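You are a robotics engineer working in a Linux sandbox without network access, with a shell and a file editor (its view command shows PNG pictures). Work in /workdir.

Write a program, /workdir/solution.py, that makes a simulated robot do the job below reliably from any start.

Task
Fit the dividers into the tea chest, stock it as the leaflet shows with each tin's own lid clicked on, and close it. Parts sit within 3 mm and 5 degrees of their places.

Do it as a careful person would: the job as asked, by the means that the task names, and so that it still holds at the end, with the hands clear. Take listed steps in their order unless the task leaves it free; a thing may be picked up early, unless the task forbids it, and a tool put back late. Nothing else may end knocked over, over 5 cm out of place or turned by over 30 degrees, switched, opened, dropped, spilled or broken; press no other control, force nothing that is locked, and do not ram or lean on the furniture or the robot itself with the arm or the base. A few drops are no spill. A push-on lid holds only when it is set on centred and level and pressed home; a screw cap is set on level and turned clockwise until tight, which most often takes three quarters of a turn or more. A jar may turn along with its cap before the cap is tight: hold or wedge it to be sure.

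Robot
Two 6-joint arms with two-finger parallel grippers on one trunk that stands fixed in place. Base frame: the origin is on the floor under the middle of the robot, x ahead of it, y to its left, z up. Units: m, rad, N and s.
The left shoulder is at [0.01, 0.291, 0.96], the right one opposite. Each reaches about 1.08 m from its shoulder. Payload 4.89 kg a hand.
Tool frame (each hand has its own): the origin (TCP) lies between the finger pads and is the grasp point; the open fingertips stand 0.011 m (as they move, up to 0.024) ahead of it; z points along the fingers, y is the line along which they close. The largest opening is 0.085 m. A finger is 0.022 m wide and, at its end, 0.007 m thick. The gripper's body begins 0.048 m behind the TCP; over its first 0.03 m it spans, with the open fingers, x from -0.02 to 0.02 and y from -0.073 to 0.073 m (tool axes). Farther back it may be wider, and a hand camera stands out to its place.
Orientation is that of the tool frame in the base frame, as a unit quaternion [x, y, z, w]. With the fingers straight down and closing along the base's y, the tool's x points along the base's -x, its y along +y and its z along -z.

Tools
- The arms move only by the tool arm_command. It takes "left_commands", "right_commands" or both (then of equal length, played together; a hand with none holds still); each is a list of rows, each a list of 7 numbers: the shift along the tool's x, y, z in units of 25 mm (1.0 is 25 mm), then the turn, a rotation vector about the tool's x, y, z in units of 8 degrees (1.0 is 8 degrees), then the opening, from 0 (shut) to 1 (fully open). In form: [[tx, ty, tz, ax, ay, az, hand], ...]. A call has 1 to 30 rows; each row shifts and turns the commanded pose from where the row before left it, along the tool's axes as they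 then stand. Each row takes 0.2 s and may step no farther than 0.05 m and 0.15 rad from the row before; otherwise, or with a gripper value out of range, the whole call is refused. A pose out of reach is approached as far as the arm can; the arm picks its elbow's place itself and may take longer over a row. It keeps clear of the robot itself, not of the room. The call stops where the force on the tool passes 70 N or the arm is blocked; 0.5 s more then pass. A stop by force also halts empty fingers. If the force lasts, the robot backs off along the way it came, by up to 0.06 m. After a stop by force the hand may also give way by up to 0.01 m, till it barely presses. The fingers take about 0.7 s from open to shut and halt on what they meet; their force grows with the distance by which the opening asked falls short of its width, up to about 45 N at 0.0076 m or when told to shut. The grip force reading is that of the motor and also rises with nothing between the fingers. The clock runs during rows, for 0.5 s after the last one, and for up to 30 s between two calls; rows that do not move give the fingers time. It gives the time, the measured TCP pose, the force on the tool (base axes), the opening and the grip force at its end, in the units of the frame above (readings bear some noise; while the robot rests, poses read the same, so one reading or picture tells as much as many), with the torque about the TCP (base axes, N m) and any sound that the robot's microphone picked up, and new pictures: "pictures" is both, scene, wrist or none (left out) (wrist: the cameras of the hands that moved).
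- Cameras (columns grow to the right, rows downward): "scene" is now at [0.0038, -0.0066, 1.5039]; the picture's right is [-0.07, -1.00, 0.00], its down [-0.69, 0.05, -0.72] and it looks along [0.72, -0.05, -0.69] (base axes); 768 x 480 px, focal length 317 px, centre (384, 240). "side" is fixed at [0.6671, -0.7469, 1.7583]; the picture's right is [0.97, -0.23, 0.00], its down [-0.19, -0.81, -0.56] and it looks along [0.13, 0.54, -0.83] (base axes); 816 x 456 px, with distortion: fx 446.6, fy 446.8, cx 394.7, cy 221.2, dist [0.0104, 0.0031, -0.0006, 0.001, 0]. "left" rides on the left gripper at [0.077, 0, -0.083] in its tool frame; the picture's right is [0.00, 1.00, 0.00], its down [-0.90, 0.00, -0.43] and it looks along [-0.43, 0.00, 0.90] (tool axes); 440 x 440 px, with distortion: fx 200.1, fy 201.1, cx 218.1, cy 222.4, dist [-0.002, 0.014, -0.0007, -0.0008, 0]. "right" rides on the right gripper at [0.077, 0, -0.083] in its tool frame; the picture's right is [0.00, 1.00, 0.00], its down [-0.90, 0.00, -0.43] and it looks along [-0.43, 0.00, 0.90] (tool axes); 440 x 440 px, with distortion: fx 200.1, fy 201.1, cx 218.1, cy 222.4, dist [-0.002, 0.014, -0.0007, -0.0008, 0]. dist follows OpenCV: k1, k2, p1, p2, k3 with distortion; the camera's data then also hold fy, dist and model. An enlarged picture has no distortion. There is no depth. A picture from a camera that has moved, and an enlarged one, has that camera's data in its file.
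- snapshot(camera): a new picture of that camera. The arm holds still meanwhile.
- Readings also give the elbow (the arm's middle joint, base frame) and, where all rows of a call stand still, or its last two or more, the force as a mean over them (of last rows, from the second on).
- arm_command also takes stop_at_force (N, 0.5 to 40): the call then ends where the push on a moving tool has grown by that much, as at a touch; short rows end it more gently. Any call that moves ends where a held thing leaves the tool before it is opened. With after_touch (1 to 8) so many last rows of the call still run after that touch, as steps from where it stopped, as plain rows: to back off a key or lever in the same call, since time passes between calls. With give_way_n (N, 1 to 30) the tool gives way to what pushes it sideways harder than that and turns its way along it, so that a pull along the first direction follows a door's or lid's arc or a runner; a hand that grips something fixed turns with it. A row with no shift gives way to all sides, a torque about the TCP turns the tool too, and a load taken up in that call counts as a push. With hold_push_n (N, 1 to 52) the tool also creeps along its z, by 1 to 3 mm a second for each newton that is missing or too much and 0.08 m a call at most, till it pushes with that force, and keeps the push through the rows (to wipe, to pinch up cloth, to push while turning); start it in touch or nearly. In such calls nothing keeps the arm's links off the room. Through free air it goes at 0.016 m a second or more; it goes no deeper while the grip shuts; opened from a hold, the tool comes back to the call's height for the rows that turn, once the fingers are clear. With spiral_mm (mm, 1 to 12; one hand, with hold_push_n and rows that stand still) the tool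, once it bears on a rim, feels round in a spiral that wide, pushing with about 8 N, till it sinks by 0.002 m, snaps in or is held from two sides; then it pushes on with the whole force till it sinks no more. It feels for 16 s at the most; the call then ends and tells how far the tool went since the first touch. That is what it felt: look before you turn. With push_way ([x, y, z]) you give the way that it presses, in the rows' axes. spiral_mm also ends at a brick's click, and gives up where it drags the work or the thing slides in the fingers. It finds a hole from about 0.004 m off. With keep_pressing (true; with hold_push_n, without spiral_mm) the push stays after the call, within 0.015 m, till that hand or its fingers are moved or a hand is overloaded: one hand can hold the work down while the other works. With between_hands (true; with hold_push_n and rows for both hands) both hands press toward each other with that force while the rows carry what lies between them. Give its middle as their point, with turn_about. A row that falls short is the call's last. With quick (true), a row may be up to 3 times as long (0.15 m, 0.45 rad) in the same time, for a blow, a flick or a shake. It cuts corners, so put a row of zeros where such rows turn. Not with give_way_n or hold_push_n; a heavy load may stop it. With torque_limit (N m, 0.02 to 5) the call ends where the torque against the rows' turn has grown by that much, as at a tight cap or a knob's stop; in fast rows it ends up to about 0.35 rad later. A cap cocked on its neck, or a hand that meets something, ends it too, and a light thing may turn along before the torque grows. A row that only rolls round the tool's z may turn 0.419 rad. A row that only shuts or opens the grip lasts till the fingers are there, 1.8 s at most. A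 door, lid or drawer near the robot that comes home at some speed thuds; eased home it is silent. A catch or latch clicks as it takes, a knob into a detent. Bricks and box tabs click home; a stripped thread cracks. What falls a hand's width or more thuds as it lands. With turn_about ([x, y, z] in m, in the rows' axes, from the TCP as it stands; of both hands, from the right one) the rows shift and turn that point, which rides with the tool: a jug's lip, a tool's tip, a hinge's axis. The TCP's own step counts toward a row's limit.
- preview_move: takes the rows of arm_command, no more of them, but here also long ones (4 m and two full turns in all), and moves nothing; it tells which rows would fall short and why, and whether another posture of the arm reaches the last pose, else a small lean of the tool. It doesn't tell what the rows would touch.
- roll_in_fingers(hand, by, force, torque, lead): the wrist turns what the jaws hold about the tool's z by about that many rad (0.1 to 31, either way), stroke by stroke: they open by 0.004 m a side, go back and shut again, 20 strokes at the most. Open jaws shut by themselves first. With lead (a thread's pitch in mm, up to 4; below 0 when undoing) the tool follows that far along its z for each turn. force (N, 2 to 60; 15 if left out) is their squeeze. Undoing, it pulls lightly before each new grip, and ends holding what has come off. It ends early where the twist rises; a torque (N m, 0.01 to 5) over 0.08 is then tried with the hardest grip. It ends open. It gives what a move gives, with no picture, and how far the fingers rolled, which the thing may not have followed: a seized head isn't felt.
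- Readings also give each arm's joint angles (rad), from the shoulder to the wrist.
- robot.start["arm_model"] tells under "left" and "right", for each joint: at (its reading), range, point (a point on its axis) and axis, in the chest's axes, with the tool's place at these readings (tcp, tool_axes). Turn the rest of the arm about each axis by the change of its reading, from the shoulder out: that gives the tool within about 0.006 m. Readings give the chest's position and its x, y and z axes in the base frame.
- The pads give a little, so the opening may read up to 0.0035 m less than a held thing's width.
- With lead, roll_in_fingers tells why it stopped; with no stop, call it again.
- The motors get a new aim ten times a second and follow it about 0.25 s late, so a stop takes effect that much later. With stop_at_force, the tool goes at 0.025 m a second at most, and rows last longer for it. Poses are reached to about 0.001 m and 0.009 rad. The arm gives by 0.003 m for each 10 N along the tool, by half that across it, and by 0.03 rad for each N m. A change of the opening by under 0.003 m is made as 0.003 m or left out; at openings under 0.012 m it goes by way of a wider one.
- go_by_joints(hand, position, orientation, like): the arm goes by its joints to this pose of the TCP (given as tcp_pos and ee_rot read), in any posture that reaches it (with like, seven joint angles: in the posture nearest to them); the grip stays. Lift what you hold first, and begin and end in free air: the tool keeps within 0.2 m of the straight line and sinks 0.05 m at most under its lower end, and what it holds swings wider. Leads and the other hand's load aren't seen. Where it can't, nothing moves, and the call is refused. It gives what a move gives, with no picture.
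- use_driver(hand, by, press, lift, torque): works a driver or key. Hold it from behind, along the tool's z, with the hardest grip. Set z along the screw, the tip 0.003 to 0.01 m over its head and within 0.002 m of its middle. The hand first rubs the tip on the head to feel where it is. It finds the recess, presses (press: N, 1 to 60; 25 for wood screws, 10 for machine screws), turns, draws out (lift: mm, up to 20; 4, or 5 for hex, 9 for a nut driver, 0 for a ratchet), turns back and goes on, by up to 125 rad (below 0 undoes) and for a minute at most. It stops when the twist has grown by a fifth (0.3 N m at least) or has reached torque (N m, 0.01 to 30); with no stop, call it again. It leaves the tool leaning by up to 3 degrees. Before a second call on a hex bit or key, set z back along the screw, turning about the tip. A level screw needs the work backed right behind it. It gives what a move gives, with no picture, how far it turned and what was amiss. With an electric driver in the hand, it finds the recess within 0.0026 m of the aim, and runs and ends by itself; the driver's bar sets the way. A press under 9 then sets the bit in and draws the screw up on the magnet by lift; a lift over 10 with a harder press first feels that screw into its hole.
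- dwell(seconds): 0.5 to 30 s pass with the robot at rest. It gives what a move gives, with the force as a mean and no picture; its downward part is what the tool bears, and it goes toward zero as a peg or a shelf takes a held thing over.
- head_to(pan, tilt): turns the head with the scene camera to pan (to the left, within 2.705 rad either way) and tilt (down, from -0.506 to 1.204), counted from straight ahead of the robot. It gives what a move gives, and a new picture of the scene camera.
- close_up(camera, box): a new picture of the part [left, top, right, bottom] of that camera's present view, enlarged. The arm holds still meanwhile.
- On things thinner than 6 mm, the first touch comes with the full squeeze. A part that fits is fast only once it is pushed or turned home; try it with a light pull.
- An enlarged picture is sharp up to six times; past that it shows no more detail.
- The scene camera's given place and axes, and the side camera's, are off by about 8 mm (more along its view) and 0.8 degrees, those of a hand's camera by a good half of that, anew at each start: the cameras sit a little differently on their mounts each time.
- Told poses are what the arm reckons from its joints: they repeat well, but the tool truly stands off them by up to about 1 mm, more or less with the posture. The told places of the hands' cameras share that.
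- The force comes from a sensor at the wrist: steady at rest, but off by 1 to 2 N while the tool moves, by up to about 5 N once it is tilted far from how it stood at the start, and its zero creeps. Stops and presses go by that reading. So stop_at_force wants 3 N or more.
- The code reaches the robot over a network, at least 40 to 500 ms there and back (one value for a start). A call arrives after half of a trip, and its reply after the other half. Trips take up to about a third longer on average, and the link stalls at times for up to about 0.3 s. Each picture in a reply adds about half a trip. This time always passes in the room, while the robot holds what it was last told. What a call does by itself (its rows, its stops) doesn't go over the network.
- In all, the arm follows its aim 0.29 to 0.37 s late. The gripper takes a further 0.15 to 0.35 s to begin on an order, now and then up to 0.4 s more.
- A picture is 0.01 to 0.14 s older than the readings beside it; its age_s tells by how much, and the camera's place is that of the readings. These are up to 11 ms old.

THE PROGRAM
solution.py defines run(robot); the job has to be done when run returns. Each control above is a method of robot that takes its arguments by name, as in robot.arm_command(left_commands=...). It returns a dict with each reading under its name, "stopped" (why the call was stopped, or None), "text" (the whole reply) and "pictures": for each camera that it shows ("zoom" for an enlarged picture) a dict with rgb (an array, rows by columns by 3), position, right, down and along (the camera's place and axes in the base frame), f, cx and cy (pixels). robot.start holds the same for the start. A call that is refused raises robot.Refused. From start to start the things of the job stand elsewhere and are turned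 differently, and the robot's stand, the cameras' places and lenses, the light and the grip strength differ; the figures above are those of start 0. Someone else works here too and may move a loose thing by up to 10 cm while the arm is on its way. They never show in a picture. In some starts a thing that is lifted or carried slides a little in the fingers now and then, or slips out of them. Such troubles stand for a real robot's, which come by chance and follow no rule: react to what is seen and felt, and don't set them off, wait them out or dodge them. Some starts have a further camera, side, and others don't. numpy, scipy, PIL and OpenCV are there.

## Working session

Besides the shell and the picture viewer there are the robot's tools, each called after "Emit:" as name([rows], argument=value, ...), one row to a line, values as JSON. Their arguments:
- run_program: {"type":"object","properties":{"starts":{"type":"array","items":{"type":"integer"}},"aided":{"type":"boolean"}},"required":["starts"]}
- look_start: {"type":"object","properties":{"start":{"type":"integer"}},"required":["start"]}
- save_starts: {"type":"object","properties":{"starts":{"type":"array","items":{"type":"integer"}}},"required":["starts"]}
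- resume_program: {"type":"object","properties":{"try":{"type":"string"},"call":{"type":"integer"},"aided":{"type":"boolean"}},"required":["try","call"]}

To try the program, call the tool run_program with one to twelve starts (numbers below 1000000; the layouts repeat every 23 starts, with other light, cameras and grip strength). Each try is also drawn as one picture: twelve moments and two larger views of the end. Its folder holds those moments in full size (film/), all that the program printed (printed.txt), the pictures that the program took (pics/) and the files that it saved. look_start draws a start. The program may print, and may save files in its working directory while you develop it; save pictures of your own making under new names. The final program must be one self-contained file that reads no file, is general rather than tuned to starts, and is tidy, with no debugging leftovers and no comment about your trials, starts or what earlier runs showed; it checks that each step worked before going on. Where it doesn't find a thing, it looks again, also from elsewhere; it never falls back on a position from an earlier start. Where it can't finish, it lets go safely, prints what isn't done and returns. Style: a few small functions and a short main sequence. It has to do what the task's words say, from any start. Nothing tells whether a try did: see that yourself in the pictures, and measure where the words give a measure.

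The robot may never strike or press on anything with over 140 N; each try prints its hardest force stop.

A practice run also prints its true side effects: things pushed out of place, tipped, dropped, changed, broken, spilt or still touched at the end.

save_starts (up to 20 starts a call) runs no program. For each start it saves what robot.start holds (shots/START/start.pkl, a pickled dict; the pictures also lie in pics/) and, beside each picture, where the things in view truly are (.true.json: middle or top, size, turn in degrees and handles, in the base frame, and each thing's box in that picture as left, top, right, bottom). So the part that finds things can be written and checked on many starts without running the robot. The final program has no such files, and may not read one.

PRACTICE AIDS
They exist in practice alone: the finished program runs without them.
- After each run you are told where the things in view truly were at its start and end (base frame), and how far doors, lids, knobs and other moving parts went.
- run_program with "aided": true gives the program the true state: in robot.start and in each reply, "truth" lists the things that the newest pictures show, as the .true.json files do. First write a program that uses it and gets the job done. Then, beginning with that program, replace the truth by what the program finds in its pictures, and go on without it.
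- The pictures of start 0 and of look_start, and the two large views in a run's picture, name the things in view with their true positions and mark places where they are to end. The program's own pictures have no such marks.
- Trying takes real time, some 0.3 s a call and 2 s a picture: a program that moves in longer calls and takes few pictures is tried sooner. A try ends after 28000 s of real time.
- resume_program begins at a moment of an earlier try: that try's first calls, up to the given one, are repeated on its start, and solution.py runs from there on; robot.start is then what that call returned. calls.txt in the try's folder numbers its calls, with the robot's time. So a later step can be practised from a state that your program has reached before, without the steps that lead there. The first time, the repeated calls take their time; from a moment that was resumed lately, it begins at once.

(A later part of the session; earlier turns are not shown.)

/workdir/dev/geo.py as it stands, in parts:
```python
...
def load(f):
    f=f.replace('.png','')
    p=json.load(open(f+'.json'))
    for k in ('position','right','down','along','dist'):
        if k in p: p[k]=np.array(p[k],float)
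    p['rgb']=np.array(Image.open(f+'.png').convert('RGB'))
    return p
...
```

```bash
cd /workdir; cat src/p5_bench.py; cat src/p6_plan.py
```

```text
# ---------------------------------------------------------------- the bench

WORK_AREA = grid((560, 1150), (-640, 700), (0, 80))
LID_MARKS = [(-21, 3), (-5, -1), (11, -5), (27, -9)]                    # on the leaflet, step 5
CARTON_MARKS = [(107, -8), (123.5, -12), (140, -16), (156, -20)]        # step 6


class Bench:
    """The arms, the cameras and what is known of the things on the table."""

    def __init__(self, robot):
        self.robot, self.head, self.arms = robot, Eye(robot, 'scene'), [Arm(robot, 'left'), Arm(robot, 'right')]
        self.chest, self.leaflet = Thing('tea chest', CHEST, 'wood'), Thing('leaflet', LEAFLET, 'paper')
        self.cover, self.rack = Thing('tea chest lid', COVER, 'wood'), Thing('rack', Shape([RACK_BASE]), 'wood')
        self.dividers = [Thing('long divider', LONG, 'tan', host=self.rack)]
        self.dividers += [Thing(f'short divider {n}', SHORT, 'tan', host=self.rack) for n in (1, 2, 3)]
        self.cartons = {c: Thing(f'{c} tea bag carton', CARTON, c) for c in CARTON_COLOURS}
        self.tins = {c: Thing(f'{c} tea tin', TIN, c) for c in TIN_COLOURS}
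        self.lids = {c: Thing(f'{c} tin lid', LID, c) for c in TIN_COLOURS}
        self.things = [self.chest, self.leaflet, self.cover, self.rack, *self.dividers,
                       *self.cartons.values(), *self.tins.values(), *self.lids.values()]
        self.table, self.room, self.giver = None, Thing('room', None), Thing('giving hand', None)

    @property
    def snaps(self):
        return sum(arm.snaps for arm in self.arms)

    def known(self, *but):
        return [t for t in self.things + [self.room, self.giver] if t.pose is not None and t not in but]

    def put(self, thing, T):
        """Notes the thing's new pose; what sits in it goes along."""
        for rider in self.known():
            if rider.host is thing:
                rider.pose = T @ inv(thing.pose) @ rider.pose
        thing.pose = T

    def on_table(self, points, margin=0):
        return ((points[..., :2] > self.table[0] + margin) & (points[..., :2] < self.table[1] - margin)).all(-1)

    def in_chest(self, place):
        return self.chest.pose is not None and BOX.holds(carried(inv(self.chest.pose), place[None]) * (1, 1, 0), 0)[0]

    def look(self, eye, points):
        """A view of the points; a camera's first view also tells how it sees the table's colour."""
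        view = eye.look(points, [arm.hand for arm in self.arms if eye.arm in (None, arm)])
        if eye.table is None:
            bare = grid(np.arange(640, 1000, 8), np.arange(-400, 500, 8), [0])
            bare = bare[view.inside(view.project(bare)) & ~view.hidden(bare, self.known(), 12)]
            eye.table = commonest(pick(view.rgb, view.project(bare)))
        return view

    def look_at(self, eye, thing, margin=12):
        return self.look(eye, around(thing, margin))

    def park(self, but=None):
        """Brings the empty hands home."""
        for arm in self.arms:
            if arm is not but and not arm.load and gap(arm.pose, arm.home)[0] > 20:
                arm.travel(arm.home, self.known())

    def nearer(self, place):
        return min(self.arms, key=lambda arm: length((place - arm.base)[:2]))

    def find_table(self):
        """Turns the head to the table and finds its edges."""
        self.head.picture = self.robot.head_to(pan=0.04, tilt=0.62)['pictures']['scene']
        view = self.look(self.head, WORK_AREA)
        bare = cv2.erode(np.uint8(view.share('table') > 0.6), np.ones((5, 5)))
        _, labels, stats, centres = cv2.connectedComponentsWithStats(bare)
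        areas = stats[:, cv2.CC_STAT_AREA] * (np.arange(len(stats)) > 0) * (view.onto(centres, 0)[:, 0] > 650)
        top = view.onto(np.argwhere(areas[labels] > 0.06 * areas.max())[:, ::-1], 0)
        (near, right, _), far = top.min(0), top[:, 0].max()
        self.room.shape, self.room.pose = room_shape(near, right, far), np.eye(4)
        self.table = np.array([(near - 25, right - 25), (far - 90, WORK_AREA[:, 1].max())])

    def find(self, thing, views, near=None):
        """The best sighting of the thing on the table, at its known pose or elsewhere; None where there is none."""
        others, ways = [t for t in self.known(thing) if t.host is not thing], freedom(thing.shape)
        blocked, false = Ground([t for t in others if t.host is None], 4), []

        def allowed(points):
            close = True if near is None else length((points - near)[..., :2]) < 160
            fresh = np.all([length((points - place)[..., :2]) > 40 for place in false], 0)
            return self.on_table(points) & close & fresh & (blocked.at(points) == 0)

        found = [] if thing.pose is None else [sighting(thing, thing.pose, views, self.known(thing), ways)]
        for attempt in range(3):
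            if any(s.sure if attempt == 2 else s.clear for s in found):
                break
            if (T := search(thing, views, others, allowed, thing.shape.rests[0])) is not None:
                found += [sighting(thing, T, views, others, ways, reach) for reach in (4, 4 + thing.shape.radius / 6)]
                false += [T[:3, 3]] * attempt
        found = [s for s in found if s.fill > 0.1 and s.edges > 0.3 and self.on_table(s.pose[:3, 3])]
        return max(found, key=lambda s: s.worth, default=None)

    def find_freely(self, thing, views):
        """The best sighting of the thing, however it lies, also in a cell of the chest; None where there is no sure one."""
        others = self.known(thing)
        ground = Ground(others, 4)
        starts = [search_freely(thing, views, others, self.on_table, rest, aloft)
                  for rest in thing.shape.rests for aloft in (False, True)]
        starts += [search(thing, views, others, lambda p: self.on_table(p) & (ground.at(p) == 0), rest)
                   for rest in thing.shape.rests]
        alike = (TIN, CARTON) if thing.shape is TIN else (thing.shape,)
        starts += [self.chest.pose @ t.seat for t in self.things if t.shape in alike and t.seat is not None]
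        found = [sighting(thing, T, views, others, freedom(thing.shape, *ANY_WAY), reach)
                 for T in starts if T is not None for reach in (3, 7)]
        found = [s for s in found if s.sure and not self.is_lookalike(thing, s.pose)]
        best = max(found, default=None,
                   key=lambda s: s.worth + np.clip(ground.lack(carried(s.pose, thing.shape.skin)) / 60, -0.4, 0))
        if best is None or self.in_chest(best.pose[:3, 3]):
            return best
        flat = sighting(thing, thing.shape.lying(best.pose), views, others, freedom(thing.shape))
        return flat if flat.sure and flat.worth > best.worth - 0.15 else best

    def is_lookalike(self, thing, T):
        """Whether the thing, at this pose, would lie within another of its kind whose place is known."""
        return any(other.shape.parts[0].holds(carried(inv(other.pose) @ T, thing.shape.skin / 2), 4).mean() > 0.6
                   for other in self.known(thing) if other.shape is thing.shape or {thing, other} <= set(self.dividers))

    def find_rack(self, views):
        """Finds the rack by the dividers that stand in it; the short ones alone do not tell which way round it is."""
        members = [(d, slot) for d, slot in zip(self.dividers, RACK_SLOTS) if d.host is self.rack]
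        shape = rack_shape([(d.shape.parts[0], slot) for d, slot in members])
        whole = Thing('rack', shape, 'tan' if members else 'wood', self.rack.pose)
        for thing in [self.rack] + [d for d, _ in members]:
            thing.pose = None
        seen = self.find(whole, views)
        self.rack.pose = seen.pose if seen else whole.pose
        if seen and members and self.dividers[0].host is not self.rack and gap(seen.pose, whole.pose)[1] > 90:
            middle = np.mean([slot for _, slot in members], 0)
            self.rack.pose = seen.pose @ pose(middle) @ spin(Z, 180) @ pose(-middle)
        for divider, slot in members if self.rack.pose is not None else []:
            divider.pose = self.rack.pose @ pose(slot)

    def survey(self, lost=None):
        """Looks over the table with the head's camera and notes what has moved.

        Things of a lost thing's colour are left out, since it could be taken for one of them.
        """
        self.park()
        views = [self.look(self.head, WORK_AREA)]
        for thing in self.things:
            if lost and thing.colour == lost.colour and thing is not self.chest:
                continue
            if thing is self.rack:
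                self.find_rack(views)
            elif thing.host is None and (seen := self.find(thing, views)):
                if thing.pose is None or length(seen.pose[:3, 3] - thing.at) > 7:
                    self.put(thing, nearest_twin(thing, seen.pose))

    def check(self, eye, thing, slack=0):
        """Looks at a thing that should be about where it was, and notes a move of more than slack; gives the view."""
        if thing.host is self.rack:
            view = self.look(eye, np.concatenate([t.corners for t in self.known() if t.host is self.rack]) + 15 * Z)
        else:
            view = self.look_at(eye, thing, 20)
        seen = sighting(thing, thing.pose, [view], self.known(thing), freedom(thing.shape), 6)
        if thing.host is self.rack and not seen.clear:
            self.find_rack([view])
            seen = sighting(thing, thing.pose, [view], self.known(thing), freedom(thing.shape), 6)
        elif thing.host is None and not seen.clear:
            found = self.find(thing, [self.look_at(e, thing, 130) for e in (eye, self.head)], near=thing.at)
            apart = shift(thing.shape, seen.pose, nearest_twin(thing, found.pose)) if found else 0
            if found and (not seen.sure or apart > (4 if found.clear else 8)):
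                seen = found
        if not seen.sure:
            raise Trouble(f'the {thing.name} is not where it was')
        if shift(thing.shape, thing.pose, T := nearest_twin(thing, seen.pose)) > slack:
            self.put(thing, T)
        return view

    def outlook(self, arm, tool, thing):
        """The tool pose itself; or, where other things would hide this one from its camera, a viewpoint that shows it."""
        top = carried(thing.pose, thing.shape.skin[unit(thing.shape.areas) @ thing.pose[2, :3] > 0.5])

        def hidden(T):
            cameras = (T @ arm.eye.mount)[:, :3, 3]
            return np.mean([hidden_from(point, cameras, self.known(thing), -0.5) for point in top[::1 + len(top) // 16]], 0)
        if hidden(tool[None])[0] < 0.5:
            return tool
        return arm.viewpoint(thing.at, 200, self.known(), lambda T: 20 * hidden(T) + gap(tool, T)[1] / 100)

    def tour(self, place, leans, distance):
        """Brings the nearer hand's camera over the place, leaning sideways by each of these shares; yields it there."""
        arm = self.nearer(place)
        self.park(but=arm)
        outward = unit((place - arm.base) * (1, 1, 0))
        for lean in leans:
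            sight = unit(lean * np.cross(Z, outward) + 0.15 * outward - Z)
            arm.travel(arm.viewpoint(place, distance, self.known(), lambda T: 12 * length(
                unit(place - (T @ arm.eye.mount)[:, :3, 3]) - sight) + gap(arm.pose, T)[1] / 100), self.known())
            yield arm.eye

    def views_around(self, place, leans, reach):
        """Views of the table around a place; none where the hand cannot get there."""
        points = place + grid((-reach, reach), (-reach, reach), [0])
        try:
            return [self.look(eye, points) for eye in self.tour(place, leans, 150 + reach)]
        except NoRoom:
            return []

    def inspect(self, things):
        """Looks from two sides at things in the chest and notes how they lie; gives those that are clearly seen."""
        wide, close, found = [], [], []
        for eye in self.tour((self.chest.at + np.mean([t.at for t in things], 0)) / 2, (-0.35, 0.35), 230):
            wide.append(self.check(eye, self.chest))
            close.append(self.look(eye, np.concatenate([around(t, 10) for t in things])))
        chest, _ = refine(self.chest, self.chest.pose, wide, self.known(self.chest), freedom(CHEST, *ANY_WAY), 2)
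        for thing in things:
            seen = sighting(thing, thing.pose, close, self.known(thing), freedom(thing.shape, *ANY_WAY), 5)
            if seen.sure:
                thing.pose = self.chest.pose @ inv(chest) @ seen.pose
                found.append(thing)
        return found

    def hints(self, thing):
        """Places where the thing's colour shows: in the head's view, then in the hands' all over the table."""
        self.park()
        for place in [None, *grid((720, 950), (-380, -120, 140, 400), [0])]:
            views = [self.look(self.head, WORK_AREA)] if place is None else self.views_around(place, [0], 200)
            T = search(thing, views, self.known(thing), self.on_table, thing.shape.rests[0])
            if T is not None and colour_fit(thing, views, self.known(thing))(T)[0] > 0:
                yield T[:3, 3]

    def seek(self, thing, place=None):
        """Finds a thing from close by, at the place or wherever else it lies."""
        thing.pose, thing.host, reach = None, None, 80 + thing.shape.radius
        for place in chain([] if place is None else [place], self.hints(thing)):
            for _ in range(2):
                views = self.views_around(np.r_[place[:2], 30], (-0.45, 0, 0.45), reach)
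                if not (seen := views and self.find_freely(thing, views)):
                    break
                moved, place = length((seen.pose[:3, 3] - place)[:2]), seen.pose[:3, 3]
                if moved < 70:
                    break
            if seen:
                thing.host = self.chest if self.in_chest(place) else None
                thing.pose = seen.pose
                if thing.shape.marks:
                    votes = mark_votes(thing, views, self.known(thing))
                    thing.pose = thing.pose @ thing.shape.flips[0] if votes[1] > votes[0] else thing.pose
                return
        raise Trouble(f'the {thing.name} is nowhere to be seen')

    def sight_chest(self, view):
        """The chest's pose as this view alone has it, with all its six freedoms."""
        others = self.known(self.chest)
        T = search(self.chest, [view], others, lambda p: length((p - self.chest.at)[..., :2]) < 130, CHEST.rests[0])
        starts = [self.chest.pose] + ([] if T is None else 2 * [nearest_twin(self.chest, T)])
        T, _ = max((refine(self.chest, T, [view], [], freedom(CHEST, (1, 1, 1), (0.1, 0.1, 0.4)), 20) for T in starts),
                   key=lambda fit: fit[1])
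        T, _ = refine(self.chest, T, [view], [], freedom(CHEST, *ANY_WAY), 3)
        return refine(self.chest, T, [view], [], 3 * freedom(CHEST, *ANY_WAY), 0)

    def view_chest(self, arm, distance, liking):
        arm.travel(arm.viewpoint(self.chest.at, distance, self.known(), liking), self.known())
        return self.look_at(arm.eye, self.chest, 25)

    def calibrate(self):
        """Finds how the cameras really sit by looking at the chest from several sides; gives those views."""
        for _ in range(3):
            views = [self.look_at(self.head, self.chest, 40)]
            for arm in self.arms:
                views += [self.view_chest(arm, distance, lambda T: 4 * abs(arm.posture(T)[1] - roll))
                          for roll, distance in zip(np.linspace(-2.2, 2.2, 6), (300, 190) * 3)]
                self.park()
            fits = [(view, *self.sight_chest(view)) for view in views]
            fits = [(view, T) for view, T, edges in fits if edges > 0.5]
            enough = all(sum(view.eye is eye for view, _ in fits) >= n for eye, n in
                         [(self.head, 1)] + [(arm.eye, 4) for arm in self.arms])
            if enough and (T := solve_mounts(self.chest.pose, fits)) is not None:
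                self.chest.pose = T
                return views
            self.survey()
        raise Trouble('the views of the chest do not agree')

    def find_front(self, views):
        """Turns the chest's frame so that its label is on the -y side."""
        for side in (1, -1, 1, -1, None):
            front, back = mark_votes(self.chest, views, self.known(self.chest))
            if abs(front - back) > 0.3:
                self.chest.pose = self.chest.pose @ spin(Z, 180 * (back > front))
                return
            if side:
                arm = self.arms[0]
                views.append(self.view_chest(arm, 270, lambda T: 8 * abs(
                    unit((T @ arm.eye.mount)[:, :3, 3] - self.chest.at) @ self.chest.pose[:3, 1] - 0.7 * side)))
        raise Trouble("the chest's label does not show")

    def read_leaflet(self):
        """The colours of the tins and of the cartons, from left to right as the leaflet has them."""
        spots = grid(np.arange(-4, 5, 2), np.arange(-2, 5, 2))
        sheet = np.array([[(x + dx, y + dy, 0) for dx, dy in spots] for x, y in LID_MARKS + CARTON_MARKS])
        leaflet = self.leaflet
        self.park()
        for eye in chain([self.head], self.tour((leaflet.pose @ SLANT)[:3, 3], (0, 0.3, -0.3), 380)):
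            view = self.look_at(eye, leaflet)
            leaflet.pose = sighting(leaflet, leaflet.pose, [view], self.known(leaflet), freedom(LEAFLET), 10).pose
            pixels = view.project(carried(leaflet.pose @ SLANT, sheet))
            rows = [read_row(view, pixels[:4], TIN_COLOURS), read_row(view, pixels[4:], CARTON_COLOURS)]
            if all(rows):
                return rows
        raise Trouble('the leaflet cannot be read')


def read_row(view, marks, colours):
    """The colours in the order in which the marks show them; None where that is not clear."""
    shares = np.array([pick(view.share(c), marks).mean(1) for c in colours]).T
    places, order = linear_sum_assignment(-shares)
    return [colours[i] for i in order] if np.sort(shares[places, order])[1] > 0.25 else None


def around(thing, margin):
    return (thing.corners[:, None] + grid((-margin, margin), (-margin, margin), [0])).reshape(-1, 3)


def nearest_twin(thing, T):
    """Of the poses that look like T, the one nearest to the thing's known pose."""
    if thing.pose is None:
        return T
    twins = T @ thing.shape.twins
    T = twins[length(turn_between(thing.pose, twins)).argmin()]
    return T @ pose(turn=turn_between(T, thing.pose) * Z) if thing.shape.parts[0].round else T


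# ---------------------------------------------------------------- planning

@lru_cache
def grasps(shape, jaws):
    """The tool poses, in the thing's frame, that hold it by these faces; and a cost that is low for a sure hold."""
    tip = fingertip(jaws.width) * Z
    tips = grid(jaws.places, [0], spread(jaws.zs[0] - 3, jaws.zs[1] + 3, np.clip(np.ptp(jaws.zs) / 14, 0.7, 2.5)))
    tools = (pose(tips)[:, None] @ spin(Y, jaws.leans) @ pose(-tip)).reshape(-1, 4, 4)
    face = grid(spread(*jaws.xs, 3), [0], spread(*jaws.zs, 1))
    on_pad = carried(inv(tools), face) - tip
    touching = (abs(on_pad[..., 0]) < 9.5) & (on_pad[..., 2] < 0)
    low, high = (np.where(touching[..., None], on_pad, none) for none in (99, -99))
    low, high = low.min(1), high.max(1)
    hold = np.minimum(length((high - low)[:, ::2]), -low[:, 2])
    good = (hold > min(6, 0.42 * np.ptp(jaws.zs))) & (low[:, 2] > -27)
    lever = abs(touching[good] @ face[:, 0]) / touching[good].sum(1)
    tools = (jaws.turns.reshape(-1, 1, 4, 4) @ tools[good]).reshape(-1, 4, 4)
    costs = 25 / np.minimum(hold[good], 20) + abs(low + high)[good, 0] / 28 + np.minimum(lever / 3, 3)
    hand = hand_points(jaws.width + 4)
    hand = hand[length(hand) < 80]
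    clear = [not any(part.holds(carried(T, hand), 1.5).any() for part in shape.parts) for T in tools]
    return tools[clear], np.resize(costs, len(tools))[clear]


def release_width(jaws):
    return max(jaws.width + 2.5, 14)


def reach_cost(arm, T, bottom):
    """The cost of bringing the tool to these poses, and of lifting from there what reaches down to bottom."""
    tilt = slope(-T[..., :3, 2])
    cost, able = np.full(tilt.shape, np.inf), tilt < 62
    cost[able] = (tilt[able] / 25) ** 2 + sum(arm.posture(raised(T[able], lift))[0] for lift in (0, max(105 - bottom, 30)))
    return cost


def lacks(arm, T, cost, ground, widths, limit=0):
    """How far the poses that are within reach have to rise to be clear at all the openings; exact up to the limit."""
    lack, able = np.full(cost.shape, np.inf), np.isfinite(cost)
    points = np.concatenate([hand_edges(width) for width in widths])
    tips = points[points[:, 2] > points[:, 2].max() - 0.1]
    lack[able] = ground.lack(carried(T[able], tips)) + 1.2
    able &= lack <= limit
    if able.any():
        batches = np.array_split(T[able], 1 + able.sum() // 500)
        lack[able] = np.concatenate([arm.lack(ground, some, points) + 1.2 for some in batches])
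    return lack


@dataclass
class Plan:
    """How an arm takes a thing; grasp is the tool's pose in the thing's frame, final that it goes straight to its seat."""
    cost: float
    arm: Arm = None
    jaws: Jaws = None
    grasp: np.ndarray = None
    tool: np.ndarray = None
    opening: float = 0
    final: bool = False


class Planner:
    """Plans the handling of one thing among the others as they lie."""

    def __init__(self, bench, thing, without=()):
        self.bench, self.thing, self.shape, self.upright = bench, thing, thing.shape, slope(thing.pose[:3, 2]) < 45
        self.tight, self.wide = (Ground(bench.known(thing, bench.giver, *without), margin) for margin in (0.7, 4))
        self.room = cv2.distanceTransform(np.uint8(self.wide.heights == 0), cv2.DIST_L2, 3) * self.wide.cell
        self.seats = bench.chest.pose @ thing.seat @ self.shape.twins
        self.finisher = bench.nearer(self.seats[0, :3, 3])

    def takings(self, arm, jaws, way=0 * Z):
        """For each grasp: the cost, the tool's pose and the opening of the best way to take the thing by it."""
        tools, own = grasps(self.shape, jaws)
        T = pose(way) @ self.thing.pose @ self.shape.twins @ tools[:, None]
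        cost = own[:, None] + reach_cost(arm, T, self.thing.corners[:, 2].min()) + gap(arm.pose, T)[1] / 300
        for distance, angle in (gap(miss, T) for miss in self.thing.misses):
            cost += 2 * (distance < 30) * np.maximum(1 - angle / 120, 0)
        if self.thing.host is self.bench.giver:
            cost[lacks(arm, T, cost, Ground([self.bench.giver], 4), [jaws.width + 16]) > 0] = np.inf
        openings = np.zeros(cost.shape)
        for play, ground, extra in ((16, self.wide, 0), (10, self.tight, 1.5), (4, self.tight, 2)):
            open_still = np.where(openings == 0, cost, np.inf)
            cost[openings == 0] += extra
            openings[lacks(arm, T, open_still, ground, (jaws.width, jaws.width + play)) <= 0] = jaws.width + play
        cost[openings == 0] = np.inf
        best = np.arange(len(T)), cost.argmin(1)
        return cost[best], T[best], openings[best]

    def placings(self, arm, jaws, tools, goals):
        """For each grasp: the cost of the best way to bring the thing to a goal, that goal, and the drop to it."""
        T, final = goals @ tools[:, None], goals is self.seats
        cost = reach_cost(arm, T, carried(goals[0], self.shape.corners)[:, 2].min()) + gap(arm.pose, T)[1] / 600
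        if arm.load and length((self.thing.pose - goals[0])[:2, 3]) < 30:
            cost += 4 * (gap(arm.pose, T)[1] > 12)
        ground, limit = self.tight if final else self.wide, self.shape.drop
        drop = np.maximum(lacks(arm, T, cost, ground, [release_width(jaws) - 1.5], limit), 0)
        cost += np.where(drop <= limit, 8 * (drop / limit) ** 2 + drop / (20 if final else 2), np.inf)
        best = np.arange(len(T)), cost.argmin(1)
        return cost[best], goals[best[1]], drop[best]

    def room_at(self, spots, rests):
        """For the thing at these spots, lying in these ways: the free room around it, and the points of its spine."""
        half = self.shape.parts[0].half
        spine = np.outer(spread(-1, 1, 0.25), (half[0] - half[1]) * X)
        points = spots[..., None, None, :] + carried(rests, spine)
        girth = length(self.shape.corners[:, None] - spine).min(1).max()
        return self.room[self.wide.cells(points)].min(-1) - girth, points

    def free_spots(self, arms, rests):
        """Finds room that all these arms reach for the thing lying in these ways; gives the cost and the best poses."""
        spots = grid(np.arange(600, 1000, 12), np.arange(-450, 500, 12), [0])
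        room, points = self.room_at(spots, rests)
        cost = length(spots - self.thing.at) / 300
        cost += sum(np.maximum(length((spots - arm.base)[:, :2]) - 780, 0) ** 2 / 1500 for arm in arms)
        cost = cost[:, None] + np.maximum((40 if self.upright else 130) - room, 0) / 12 + 100 * (room < 8)
        cost += 200 * ~self.bench.on_table(points, 115).all(-1)
        return cost.min(), (pose(spots[cost.argmin(0)]) @ rests)[cost.min(0) < cost.min() + 2.5]

    def drag(self):
        """The shift along the table that runs into nothing and leaves the thing easiest to take, if there is one."""
        here, rest = self.thing.at * (1, 1, 0), (pose(-self.thing.at) @ self.thing.pose)[None]
        ways = np.concatenate([ring(distance, 0) for distance in (45, 90, 135)])
        room, points = self.room_at(here + ways * spread(0, 1, 0.07)[:, None, None], rest)
        free = ((room.min(0) > np.minimum(room[0], 0) - 2) & self.bench.on_table(points[-1], 55).all(-1))[:, 0]
        reach = length(here + ways - self.bench.nearer(here).base)
        costs = (length(ways) + 2 * reach) / 100 - np.minimum(room[-1, :, 0], 60) / 12
        costs = costs[free] + [min(self.effort(way), 50) for way in ways[free]]
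        return ways[free][costs.argmin()] if free.any() else None

    def ways_on(self, arm, jaws):
        """Where the arm may bring the thing, best first, as costs and poses.

        That is its seat; the table, upright, on its side or as it is; or, for a divider held flat, the other hand.
        """
        if jaws is not self.shape.jaws[0]:
            spot = self.free_spots(self.bench.arms, pose()[None])[1][0]
            offers = spin(Z, [0, -25, 25]).repeat(2, 0) @ spin(X, -42 * arm.mirror[1]) @ spin(Z, [0, 180] * 3)
            yield 10, raised(spot, 170) @ offers
            rests = [(self.shape.rests[1], 40)]
        else:
            yield 0 if self.upright else np.inf, self.seats
            rests = list(zip(self.shape.rests, (4, 20)))
        twins = self.shape.twins[::max(1, len(self.shape.twins) // 4)]
        for rest, extra in rests + [(self.shape.standing(pose(-self.thing.at) @ self.thing.pose), 60)]:
            cost, spots = self.free_spots({arm, self.finisher}, spin(Z, range(0, 360, 15)) @ rest)
            yield cost + extra, (spots[:, None] @ twins).reshape(-1, 4, 4)

    def effort(self, way=0 * Z):
        """The least cost of taking the thing, once it is shifted that way."""
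        return min(self.takings(arm, jaws, way)[0].min() for arm in self.bench.arms for jaws in self.shape.jaws)

    def best(self, ready=None):
        """The cheapest plan: straight to the seat, or else to a stop from where it is easier to get there.

        An arm that is ready over the thing is preferred.
        """
        best, jaws = Plan(np.inf), self.shape.jaws[0]
        tools, own = grasps(self.shape, jaws)
        last = (own + (slope(-tools[:, :3, 2]) / 25) ** 2 + self.placings(self.finisher, jaws, tools, self.seats)[0]).min()
        free = [arm for arm in self.bench.arms if not arm.load]
        for arm in sorted(free, key=lambda arm: length(arm.base - self.thing.at)):
            for jaws in self.shape.jaws:
                holds, (costs, tools, openings) = grasps(self.shape, jaws)[0], self.takings(arm, jaws)
                for extra, goals in self.ways_on(arm, jaws):
                    totals = costs + extra + (0 if goals is self.seats else last) - (arm is ready)
                    for some in np.array_split(np.argsort(totals), 1 + len(totals) // 100):
                        if totals[some[0]] >= best.cost:
                            break
                        totals[some] += self.placings(arm, jaws, holds[some], goals)[0]
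                        i = some[totals[some].argmin()]
                        if totals[i] < best.cost:
                            best = Plan(totals[i], arm, jaws, holds[i], tools[i], openings[i], goals is self.seats)
        if best.arm is None:
            raise NoRoom(f'no way to take the {self.thing.name}')
        return best

    def onward(self, arm, direct):
        """For the held thing: the tool's pose in which to let it go, its drop, and whether that is the direct way on.

        Where the table has no room for it, it goes to its seat after all.
        """
        grasp, ways = inv(arm.grip), (goals for _, goals in self.ways_on(arm, arm.jaws))
        first = next(ways)
        for goals in chain([first] if direct else [], ways, [first] if first is self.seats else []):
            cost, goal, drop = self.placings(arm, arm.jaws, grasp[None], goals)
            if np.isfinite(cost[0]):
                return raised(goal[0] @ grasp, drop[0]), drop[0], goals is first
        raise Trouble(f'no way to set the {self.thing.name} down')
```

```bash
cd /workdir; python3 - <<'E'
import pickle, numpy as np
o=pickle.load(open('/tmp/yaw.pkl','rb'))
for k in 'ls':
    a=np.array([(abs(y),abs(s),ok,e0,e1) for n,y,s,ok,e0,e1 in o if n==k],float)
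    print(k,len(a),'ok',a[:,2].mean())
    for lo,hi in((0,.2),(.2,.4),(.4,.6),(.6,2)):
        m=(a[:,0]>=lo)&(a[:,0]<hi); print('  ',lo,hi,m.sum(),a[m,2].sum(), a[m,3:].mean(0).round(2) if m.any() else '')
E
grep -n "class Thing" -A22 src/p2_things.py; grep -n "LONG\b\|SHORT\b\|groove" src/p2_things.py; sed -n 260,330p src/p3_vision.py; cat dev/off.py; cat dev/hook.py
```

```text
l 51 ok 0.8431372549019608
   0 0.2 17 13.0 [0.79 0.8 ]
   0.2 0.4 24 22.0 [0.76 0.79]
   0.4 0.6 4 3.0 [0.72 0.79]
   0.6 2 6 5.0 [0.66 0.79]
s 123 ok 0.975609756097561
   0 0.2 57 57.0 [0.88 0.88]
   0.2 0.4 34 33.0 [0.88 0.9 ]
   0.4 0.6 18 17.0 [0.85 0.88]
   0.6 2 14 13.0 [0.81 0.9 ]
210:class Thing:
211-    """pose is None till it has been seen; host is what it sits in; seat is its place in the chest's frame.
212-
213-    misses are the tool poses in which the hand has failed to take it.
214-    """
215-    name: str
216-    shape: Shape
217-    colour: str = ''
218-    pose: np.ndarray = None
219-    host: 'Thing' = None
220-    seat: np.ndarray = None
221-    misses: list = field(default_factory=list)
222-
223-    @property
224-    def at(self):
225-        return self.pose[:3, 3]
226-
227-    @property
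228-    def corners(self):
229-        return carried(self.pose, self.shape.corners)
230-
231-
193:LONG = divider_shape(234, [-58, 0, 58], 13, [-29, 0, 29], [40, 75, 100])
194:SHORT = divider_shape(118, [0], -13, [-29, 29], [29, 44])

    The pose jumps only where that brings more than loyalty points onto edges.
    """
    start = T

    def score(U):
        moved = shift(thing.shape, start, U)
        return sum(e.score(U) * e.view.eye.trust ** 0.5 for e in edges) - 0.1 * moved - loyalty * np.minimum(moved / 2.5, 1)

    if reach:
        edges = [Edges(view, thing, T, others, 2 * reach) for view in views]
        seeds = nudged(T, np.linspace(0, 0.6 * reach, 600)[:, None] * RANDOM.standard_normal((600, 6)) @ ways.T)
        T, _ = climb(score, seeds, ways, reach / 3, 0.15)
    edges = [Edges(view, thing, T, others, 3) for view in views]
    T = adjust(T, edges, ways, loyalty / 2)
    agreement = np.concatenate([e.misses(T, 0.5)[1] for e in edges])
    return T, agreement.sum() / max(len(agreement), 30)


def solve_mounts(T, sightings):
    """Notes the cameras' mounting errors from where each view saw the chest; gives its pose, None if they disagree."""
    eyes = list({id(view.eye): view.eye for view, _ in sightings}.values())
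    play = np.array([6, 6, 10, 0.01, 0.01, 0.01])
    points = grid(spread(-125, 125, 50), spread(-67, 67, 50), (-37, 37))
    seen = np.array([carried(inv(view.pose) @ U, points) for view, U in sightings])
    weights = np.array([view.inside(view.project(carried(U, points))) for view, U in sightings])[..., None]

    def misses(x):
        chest = nudged(T, np.array([x[0], x[1], 0, 0, 0, x[2] / 100]))
        errors = [pose(e[:3], e[3:]) for e in x[3:].reshape(-1, 6) * play]
        q = np.array([carried(inv(view.told @ errors[eyes.index(view.eye)]) @ chest, points) for view, _ in sightings])
        return weights * (q * seen[..., 2:] / q[..., 2:] - seen), chest, errors

    x = least_squares(lambda x: np.r_[misses(x)[0].ravel(), 0.7 * x[3:]], np.zeros(3 + 6 * len(eyes))).x
    left, chest, errors = misses(x)
    if length(left).mean(1).max() > 2:
        return None
    for eye, error in zip(eyes, errors):
        eye.error = error
    return chest


def search(thing, views, others, allowed, rest):
    """The pose, lying as rest does, that fits the thing's colour best; None where the colour does not show."""
    covered, seeds = colour_fit(thing, views, others), []
    for view in views:
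        pixels = np.argwhere(view.evidence(thing.colour, others) > 0.4)[:, ::-1]
        if len(pixels) > 10:
            places = view.onto(RANDOM.choice(pixels, 20000), (rest @ pose(thing.shape.skin.mean(0)))[2, 3]) * (1, 1, 0)
            seeds += list(places[allowed(places)][:int(25 * thing.shape.radius) // len(views)])
    if not seeds:
        return None
    seeds = pose(seeds) @ spin(Z, RANDOM.uniform(0, 360, len(seeds))) @ rest
    ways, stride = freedom(thing.shape), 4 + thing.shape.radius / 8
    return climb(lambda T: covered(T)[0] - 1e6 * ~allowed(T[..., :3, 3]), seeds, ways, stride)[0]


def search_freely(thing, views, others, allowed, rest, aloft):
    """Like search, for a thing that may lean or lie on others; it takes views from several sides.

    With aloft, it favours the poses that fill more of the pictures: the higher ones.
    """
    shape, covered, points = thing.shape, colour_fit(thing, views, others), [np.zeros((0, 3))]
    evidence = [view.evidence(thing.colour, others) for view in views]
    for view, image in zip(views, evidence):
        if len(pixels := np.argwhere(image > 0.4)[:, ::-1]) > 10:
            points.append(view.onto(RANDOM.choice(pixels, 6000), RANDOM.uniform(0, 125, 6000)))
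    points = np.concatenate(points)
    points = points[allowed(points)]
    if len(points) < 20:
        return None
import os,sys,glob,json,time; sys.path.insert(0,'/workdir/dev')
from geo import load
from truth import truth
from PIL import Image
exec(''.join(open(os.environ.get('SRC','/workdir/src')+f'/{n}.py').read() for n in('p1_geometry','p2_things','p3_vision','p4_arm','p5_bench','p6_plan')))
np.set_printoptions(precision=2,suppress=True,linewidth=170)
class FakeEye:
    def __init__(s,trust=1): s.error=np.eye(4); s.table=None; s.trust=trust; s.blur=.6
def draw(view,things,gain=1.4,scale=2,matches=None):
    im=cv2.resize(np.clip(view.rgb*gain,0,255).astype(np.uint8),None,fx=scale,fy=scale,interpolation=cv2.INTER_CUBIC)
    for t in things:
        if t.pose is None: continue
        eye=(inv(t.pose)@view.pose)[:3,3]
        for p in t.shape.outline:
            pts=p.contours(eye)[0]; pts=pts[~np.any([q.hides(eye,pts,-.3) for q in t.shape.parts],0)]
            for u,v in (view.project(carried(t.pose,pts))+.5)*scale:
                if 0<=u<im.shape[1]-1 and 0<=v<im.shape[0]-1: im[int(v):int(v)+1+(scale>1),int(u):int(u)+1+(scale>1)]=(0,255,255) if t.colour not in('teal','white') else (255,0,255)
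    return im
def sheet(ims,n,f='/tmp/a.png'):
    h=max(i.shape[0] for i in ims); w=max(i.shape[1] for i in ims); W=np.zeros((h*((len(ims)+n-1)//n),w*n,3),np.uint8)
    for k,i in enumerate(ims): W[k//n*h:k//n*h+i.shape[0],k%n*w:k%n*w+i.shape[1]]=i
    Image.fromarray(W).save(f)
def true_things(s):
    out=[]
    for t in truth(s%23):
        n=t['name']; c=n.split()[0]
        sh,col=(COVER,'wood') if n=='tea chest lid' else (CHEST,'wood') if n=='tea chest' else (LONG,'tan') if c=='long' else (SHORT,'tan') if c=='short' else (LID,c) if 'lid' in n else (TIN,c) if 'tin' in n else (CARTON,c)
        T=pose(1000*np.array(t['centre'])-TABLE_TOP)@spin(Z,t['yaw'])
        if sh is LID: T[2,3]=5.5
        out.append(Thing(n,sh,col,T))
    return out
def dataset():
    for d in sorted(glob.glob('/workdir/runs/01[23]_*')):
        s=int(d.split('start')[1]); fs=sorted(glob.glob(d+'/pics/*zoom.png')); eyes=[FakeEye() for i in range(3)]
        views=[View(load(f),eyes[0 if i<5 else 1 if i<9 else 2]) for i,f in enumerate(fs)]
        things=true_things(s); g=grid(np.arange(650,1000,8),np.arange(-400,500,8),[0.])
        for e in eyes:
            px=[]
            for v in views:
                if v.eye is e:
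                    uv=v.project(g); ok=v.inside(uv)&~v.hidden(g,things,12); px.append(pick(v.rgb,uv[ok]))
            e.table=np.median(np.concatenate(px),0)
        yield s,views,eyes,things
def calibrated():
    import pickle; cal=pickle.load(open('/workdir/dev/cal.pkl','rb'))
    for s,views,eyes,things in dataset():
        [t for t in things if t.shape is CHEST][0].pose=cal[s][0]
        for e,x in zip(eyes,cal[s][1]): e.error=x
        yield s,views,eyes,things
def feats(sh):
    r,g,b=np.moveaxis(np.log(sh+0.1),-1,0); return np.stack([r-g,b-g,(r+g+b)/3-0.1],-1)
from PIL import ImageDraw
def rectv(v,T,xr,yr,res,step=10,gain=1.6):
    xs=np.arange(*xr,res); ys=np.arange(yr[1],yr[0],-res); g=grid(ys,xs,[0.])[:,[1,0,2]]
    im=Image.fromarray(np.clip(gain*pick(v.rgb,v.project(carried(T,g))),0,255).astype(np.uint8).reshape(len(ys),len(xs),3)); d=ImageDraw.Draw(im)
    for x in np.arange(np.ceil(xr[0]/step)*step,xr[1],step):
        u=(x-xr[0])/res; d.line([u,0,u,8],fill='cyan'); d.text((u+1,8),'%g'%x,fill='cyan')
        for y in np.arange(np.ceil(yr[0]/step)*step,yr[1],step): d.point((u,(yr[1]-y)/res),fill='cyan')
    for y in np.arange(np.ceil(yr[0]/step)*step,yr[1],step):
        w=(yr[1]-y)/res; d.line([0,w,8,w],fill='cyan'); d.text((9,w-4),'%g'%y,fill='cyan')
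    return np.array(im)
import pickle
class _R: pass
class Run:
    """Offline access to the views of a dev run: Run('016_start24').view(n) / .bench(n)"""
    def __init__(s,name):
        s.dir=glob.glob(f'/workdir/runs/{name}*')[0]; s.files=sorted(glob.glob(s.dir+'/pics/*zoom.png'),key=lambda f:int(f.split('/')[-1].split('_')[0])); s.states=[]
        with open(s.dir+'/views.pkl','rb') as f:
            try:
                while True: s.states.append(pickle.load(f))
            except EOFError: pass
        s.files=s.files[len(s.files)-len(s.states):]
    def bench(s,n):
        st=s.states[n]; r=_R(); r.start=pickle.load(open('/workdir/shots/0/start.pkl','rb')); b=Bench(r); b.table=st['table']; b.room=Thing('room',None if b.table is None else room_shape(*(b.table[0]+25),b.table[1,0]+90),pose=st['room'])
        for t,d in zip(b.things,st['things']):
            vars(t).update({k:x for k,x in d.items() if k!='colour'}); t.host=None if d['host'] is None else b.things[d['host']]
        for e,v in zip([b.head]+[a.eye for a in b.arms],st['eyes']): e.error,e.table,e.mount=v
        for a,w,(rd,ld,g) in zip(b.arms,st['widths'],st['arms']):
            a.width,a.reading,a.grip=w,rd,g; a.aim=a.pose; a.load=None if ld is None else b.things[ld]
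        return b
    def view(s,n):
        b=s.bench(n); eye={'scene':b.head,'left':b.arms[0].eye,'right':b.arms[1].eye}[s.states[n]['eye']]
        v=View(load(s.files[n]),eye,[a.hand for a in b.arms if eye.arm in(None,a)]); v.n=n; return v
    def truth(s,n,name): return [(1000*np.array(t['centre'])-TABLE_TOP,t.get('yaw'),t.get('tilt')) for t in s.states[n]['truth'] or [] if t['name']==name.rstrip(' 123')]
def named(b,name): return [t for t in b.things if t.name.startswith(name)][0]
def ps(T): return '[%.1f %.1f %.1f yaw %.1f tilt %.1f]' % (*T[:3, 3], np.arctan2(T[1, 0], T[0, 0]) / DEG, slope(T[:3, 2]))


# ================================================================ dev hook
import time as _time, pickle as _pickle, traceback as _tb, os as _os
np.set_printoptions(precision=1, suppress=True, linewidth=200)
_log = open('log.txt', 'w'); _S = dict(calls=0, pics=0, t=0, truth={}, bench=None, depth=0)
def log(*a): print('%4d %6.1f' % (_S['calls'], _S['t']), '  ' * _S['depth'], *a, file=_log, flush=True)
def _p(T):
    if T is None: return 'None'
    return '[%.1f %.1f %.1f yaw %.1f tilt %.1f]' % (*T[:3, 3], np.arctan2(T[1, 0], T[0, 0]) / DEG, slope(T[:3, 2]))
def _true(thing):
    c = [t for t in _S['truth'].get('all', []) if thing.name.rstrip(' 123') == t['name']]
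    if not c or thing.pose is None: return ''
    t = min(c, key=lambda t: length(1000 * np.array(t['centre']) - TABLE_TOP - thing.at))
    return 'TRUE %s yaw %s tilt %s' % (1000 * np.array(t['centre']) - TABLE_TOP, t.get('yaw'), t.get('tilt'))
class _Robot:
    def __init__(s, r): s._r = r; s.start = r.start; s.Refused = r.Refused
    def __getattr__(s, name):
        f = getattr(s._r, name)
        def g(**k):
            r = f(**k); _S['calls'] += 1; _S['t'] = r.get('t', _S['t']); _S['pics'] += len(r.get('pictures') or {})
            if r.get('truth'): _S['truth']['all'] = r['truth']
            if r.get('stopped'): log('STOP', r['stopped'][:95], r.get('left_wrist_force'), r.get('right_wrist_force'))
            for line in r['text'].splitlines():
                if line.startswith('heard'): log(line)
            return r
        return g
def _wrap(owner, name, before=None, after=None):
    f = owner[name] if isinstance(owner, dict) else getattr(owner, name)
    def g(*a, **k):
        if before: log(name, before(*a, **k))
        _S['depth'] += bool(before)
        try: r = f(*a, **k)
        except Trouble as e: log(name, 'TROUBLE', e); raise
        finally: _S['depth'] -= bool(before)
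        if after: log(name, '->', after(r, *a, **k))
        return r
    owner.__setitem__(name, g) if isinstance(owner, dict) else setattr(owner, name, g)
def _state(bench):
    return dict(things=[{k: ((bench.things.index(v) if v in bench.things[:20] else None) if isinstance(v, Thing) else v) for k, v in vars(t).items() if k != 'shape'} for t in bench.things[:20]], table=bench.table, room=bench.room.pose,
                 eyes=[(e.error, e.table, e.mount) for e in [bench.head] + [a.eye for a in bench.arms]], widths=[a.width for a in bench.arms],
                 arms=[({k: v for k, v in a.reading.items() if k.startswith(a.side)}, a.load and bench.things.index(a.load), a.grip) for a in bench.arms])
def _save(bench, thing):
    _pickle.dump({**_state(bench), 'thing': bench.things.index(thing)}, open('state_%04d.pkl' % _S['calls'], 'wb'))
    return thing.name + ' cpu %.0f pics %d' % (_time.process_time(), _S['pics'])
_views = open('views.pkl', 'wb'); _look = Bench.look
def _looked(b, eye, points):
    v = _look(b, eye, points); v.n = _S['n'] = _S.get('n', -1) + 1
    _pickle.dump({**_state(b), 'eye': eye.name, 'truth': _S['truth'].get('all'), 'call': _S['calls']}, _views); _views.flush()
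    return v
Bench.look = _looked
_G = globals()
_wrap(_G, 'fit', _save)
_wrap(_G, 'find_again', _save)
_wrap(_G, 'make_room', lambda b, t: t.name)
_wrap(_G, 'review', lambda b, t: '')
_wrap(_G, 'hand_over', lambda b, a: a.side)
_wrap(_G, 'free_hands', lambda b: '')
_wrap(_G, 'solve_mounts', None, lambda r, T, s: '%s n %d' % (_p(r), len(s)))
_wrap(_G, 'mark_votes', None, lambda r, *a: r.round(2).tolist())
_wrap(_G, 'take', lambda b, t: t.name + _p(t.pose), lambda r, b, t: 'opening %.1f force %.1f grip %s' % (r.arm.opening, r.arm.reading[r.arm.side + '_grip_force'], _p(r.arm.grip)))
_wrap(_G, 'set_down', lambda b, a, f: a.load.name)
_wrap(_G, 'press', lambda b, t, p, f, w=0 * Z, r=0 * Z: '%s at %s force %d drag %s %.1f' % (t.name, (inv(t.pose) @ pose(p))[:3, 3], f, w, length(r) / DEG))
def _fault(r, b, t, *_a):
    seat = nearest_twin(t, b.chest.pose @ t.seat); d = (carried(t.pose, t.shape.top) - carried(seat, t.shape.top)) @ b.chest.pose[:3, :3]
    tr = [x for x in _S['truth'].get('all', []) if x['name'] == 'tea chest']; me = [x for x in _S['truth'].get('all', []) if x['name'] == t.name.rstrip(' 123')]; true = ''
    if tr and me:
        me = min(me, key=lambda x: length(1000 * np.array(x['centre']) - TABLE_TOP - t.at))
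        true = 'TRUE %s t%s' % (1000 * (np.array(me['centre']) - tr[0]['centre']) @ b.chest.pose[:3, :3] - t.seat[:3, 3], me.get('tilt'))
    return '%s off %s proud %.1f turn %.1f %s %s' % (t.name, d.mean(0), d[:, 2].max(), gap(t.pose, seat)[1], 'PUSH' if r else 'ok', true)
_wrap(_G, 'remedy', None, _fault)
_outlook = Bench.outlook
def _outlooked(b, arm, tool, thing):
    r = _outlook(b, arm, tool, thing)
    if r is not tool: log('OUTLOOK', thing.name, _p(r @ DOWN))
    return r
Bench.outlook = _outlooked
_wrap(Planner, 'best', None, lambda r, s, *a: '%s cost %.1f tilt %.0f open %.0f final %s' % (r.arm.side, r.cost, slope(-r.tool[:3, 2]), r.opening, r.final))
_wrap(Planner, 'onward', None, lambda r, s, *a: 'tool %s drop %.1f final %s' % (_p(r[0] @ DOWN), r[1], r[2]))
_wrap(Arm, 'feel', None, lambda r, a, g, f, via=(): 'short %.1f err %s %.2f F %s twist %.2f' % (r, (a.pose - g)[:3, 3], gap(a.pose, g)[1], a.reading[a.side + '_wrist_force'], a.twist))
Arm.twist = property(lambda a: a.pose[:3, 1] @ a.reading[a.side + '_wrist_torque'])
_wrap(_G, 'hover', None, lambda r, b, a, f: 'F %s twist %.2f' % (a.reading[a.side + '_wrist_force'], a.twist))
_wrap(Bench, 'survey', lambda b, **k: '', lambda r, b, **k: [t.name for t in b.things if t.pose is None])
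_wrap(Bench, 'seek', lambda b, t, *a: t.name + str(a), lambda r, b, t, *a: _p(t.pose) + _true(t))
_sighting = sighting
def sighting(thing, T, views, *a, **k):
    r = _sighting(thing, T, views, *a, **k)
    if any(v.eye.arm for v in views): log('  see', [v.n for v in views], thing.name, _p(r.pose), 'moved %.1f %.1f' % gap(T, r.pose), 'fill %.2f edges %.2f' % (r.fill, r.edges), _true(Thing(thing.name, None, pose=r.pose)))
    return r
_check_grip = check_grip
def check_grip(b, arm, *a):
    old = arm.grip; r = _check_grip(b, arm, *a); R = arm.grip[:3, :3] @ old[:3, :3].T
    log('grip change', (arm.grip - old)[:3, 3], 'turn %.1f slid %.1f' % (np.arctan2(R[0, 2], R[0, 0]) / DEG, r)); return r
_run = run
def run(robot):
    robot = _Robot(robot)
    try:
        if RESUME:
            st = _pickle.load(open(RESUME, 'rb')); _S['calls'] = int(RESUME[-8:-4])
            first = _pickle.load(open('/workdir/shots/0/start.pkl', 'rb'))
            now = robot.dwell(seconds=0.5); _S['calls'] += 0
            pics = {n: robot.snapshot(camera=n)['pictures'][n] for n in ('scene', 'left', 'right')}
            robot.start = {**first, **now, 'pictures': pics}
            bench = Bench(robot); bench.table = st['table']; bench.room = Thing('room', room_shape(*(bench.table[0] + 25), bench.table[1, 0] + 90), pose=st['room'])
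            for t, d in zip(bench.things, st['things']):
                vars(t).update({k: x for k, x in d.items() if k != 'colour'}); t.host = None if d['host'] is None else bench.things[d['host']]
            for e, v in zip([bench.head] + [a.eye for a in bench.arms], st['eyes']): e.error, e.table, e.mount = v
            for a, w in zip(bench.arms, st['widths']): a.width = w
            resumed(bench, bench.things[st['thing']])
        elif DRILL:
            drill(robot)
        else:
            _run(robot)
    except Exception:
        log(_tb.format_exc()); print(_tb.format_exc().splitlines()[-1])
    log('END cpu %.0f pics %d' % (_time.process_time(), _S['pics']))
def _attempt(f, bench, *a):
    try: f(bench, *a); log('DRILL OK')
    except Trouble as e:
        log('DRILL FAILED', e)
        try: free_hands(bench)
        except Trouble: pass
def _topple(bench, thing):
    log('DRILL topple', thing.name); bench.survey()
    if thing in bench.dividers:
        arm = take(bench, thing).arm
        spot = Planner(bench, thing).free_spots(bench.arms, spin(Z, range(0, 360, 30)))[1]
        tools = raised(spot, 55) @ spin(X, 25) @ inv(arm.grip)
        arm.travel(tools[(arm.posture(tools)[0] + arm.posture(raised(tools, 100))[0] + gap(arm.pose, tools)[1] / 200).argmin()], bench.known())
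        arm.release(40); arm.go(arm.above(arm.pose, bench.known(), 50))
    else:
        thing.pose = thing.pose @ spin(X, 180)
        for _ in range(1 + (thing.shape is LID or _rng.random() < 0.3)):
            set_down(bench, take(bench, thing).arm, False)
    find_again(bench, thing)
_rng = np.random.default_rng(_os.getpid()); _send = Arm.send; _dropped = set()
def _sent(arm, rows, **k):
    t = arm.load
    if DRILL == 'drops' and t and len(rows) > 8 and not k and t.name not in _dropped:
        _dropped.add(t.name)
        if _rng.random() < 0.4:
            n = int(_rng.integers(2, len(rows) - 2)); log('DRILL drop', t.name, 'row', n, 'of', len(rows))
            arm.load, arm.width = None, min(arm.opening + 14, 85); arm.aim = arm.home
            _send(arm, rows[:n] + [r[:6] + [arm.width / 85] for r in rows[n:n + 3]]); arm.aim = arm.pose
            t.pose = arm.pose @ arm.grip; raise Trouble('drill drop')
    return _send(arm, rows, **k)
Arm.send = _sent
def drill(robot):
    bench = Bench(robot); prepare(bench); (tins, lids), cartons = lay_out(bench)
    if DRILL == 'drops':
        for t in bench.dividers + tins: _attempt(fit, bench, t)
        for t, l in zip(tins, lids): _attempt(close_tin, bench, t, l)
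        for t in cartons: _attempt(fit, bench, t)
        _attempt(review, bench, lids + cartons); _attempt(fit, bench, bench.cover)
    else:
        i = int(_rng.integers(4))
        for t in bench.dividers[:3] if DRILL == 'flat' or _rng.random() < 0.45 else [tins[i], lids[i], cartons[i]]:
            _attempt(_topple, bench, t)
            _attempt(close_tin, bench, tins[i], t) if t.shape is LID else _attempt(fit, bench, t)
    free_hands(bench)
def resumed(bench, thing):
    order = bench.dividers + sorted(bench.tins.values(), key=lambda t: -abs(t.seat[0, 3]) - t.seat[0, 3] / -100) 
    order += [bench.lids[t.colour] for t in order[4:]] + sorted(bench.cartons.values(), key=lambda t: abs(t.seat[0, 3]) + t.seat[0, 3] / 100) + [bench.cover]
    if RECOVER == 1: find_again(bench, thing)
    if RECOVER == 2: return review(bench, [t for t in order[8:16] if t.host is bench.chest]), free_hands(bench)
    for t in order[order.index(thing):][:LIMIT]:
        if t is bench.cover: review(bench, order[8:16])
        close_tin(bench, bench.tins[t.colour], t) if t.shape is LID else fit(bench, t)
    free_hands(bench)
```

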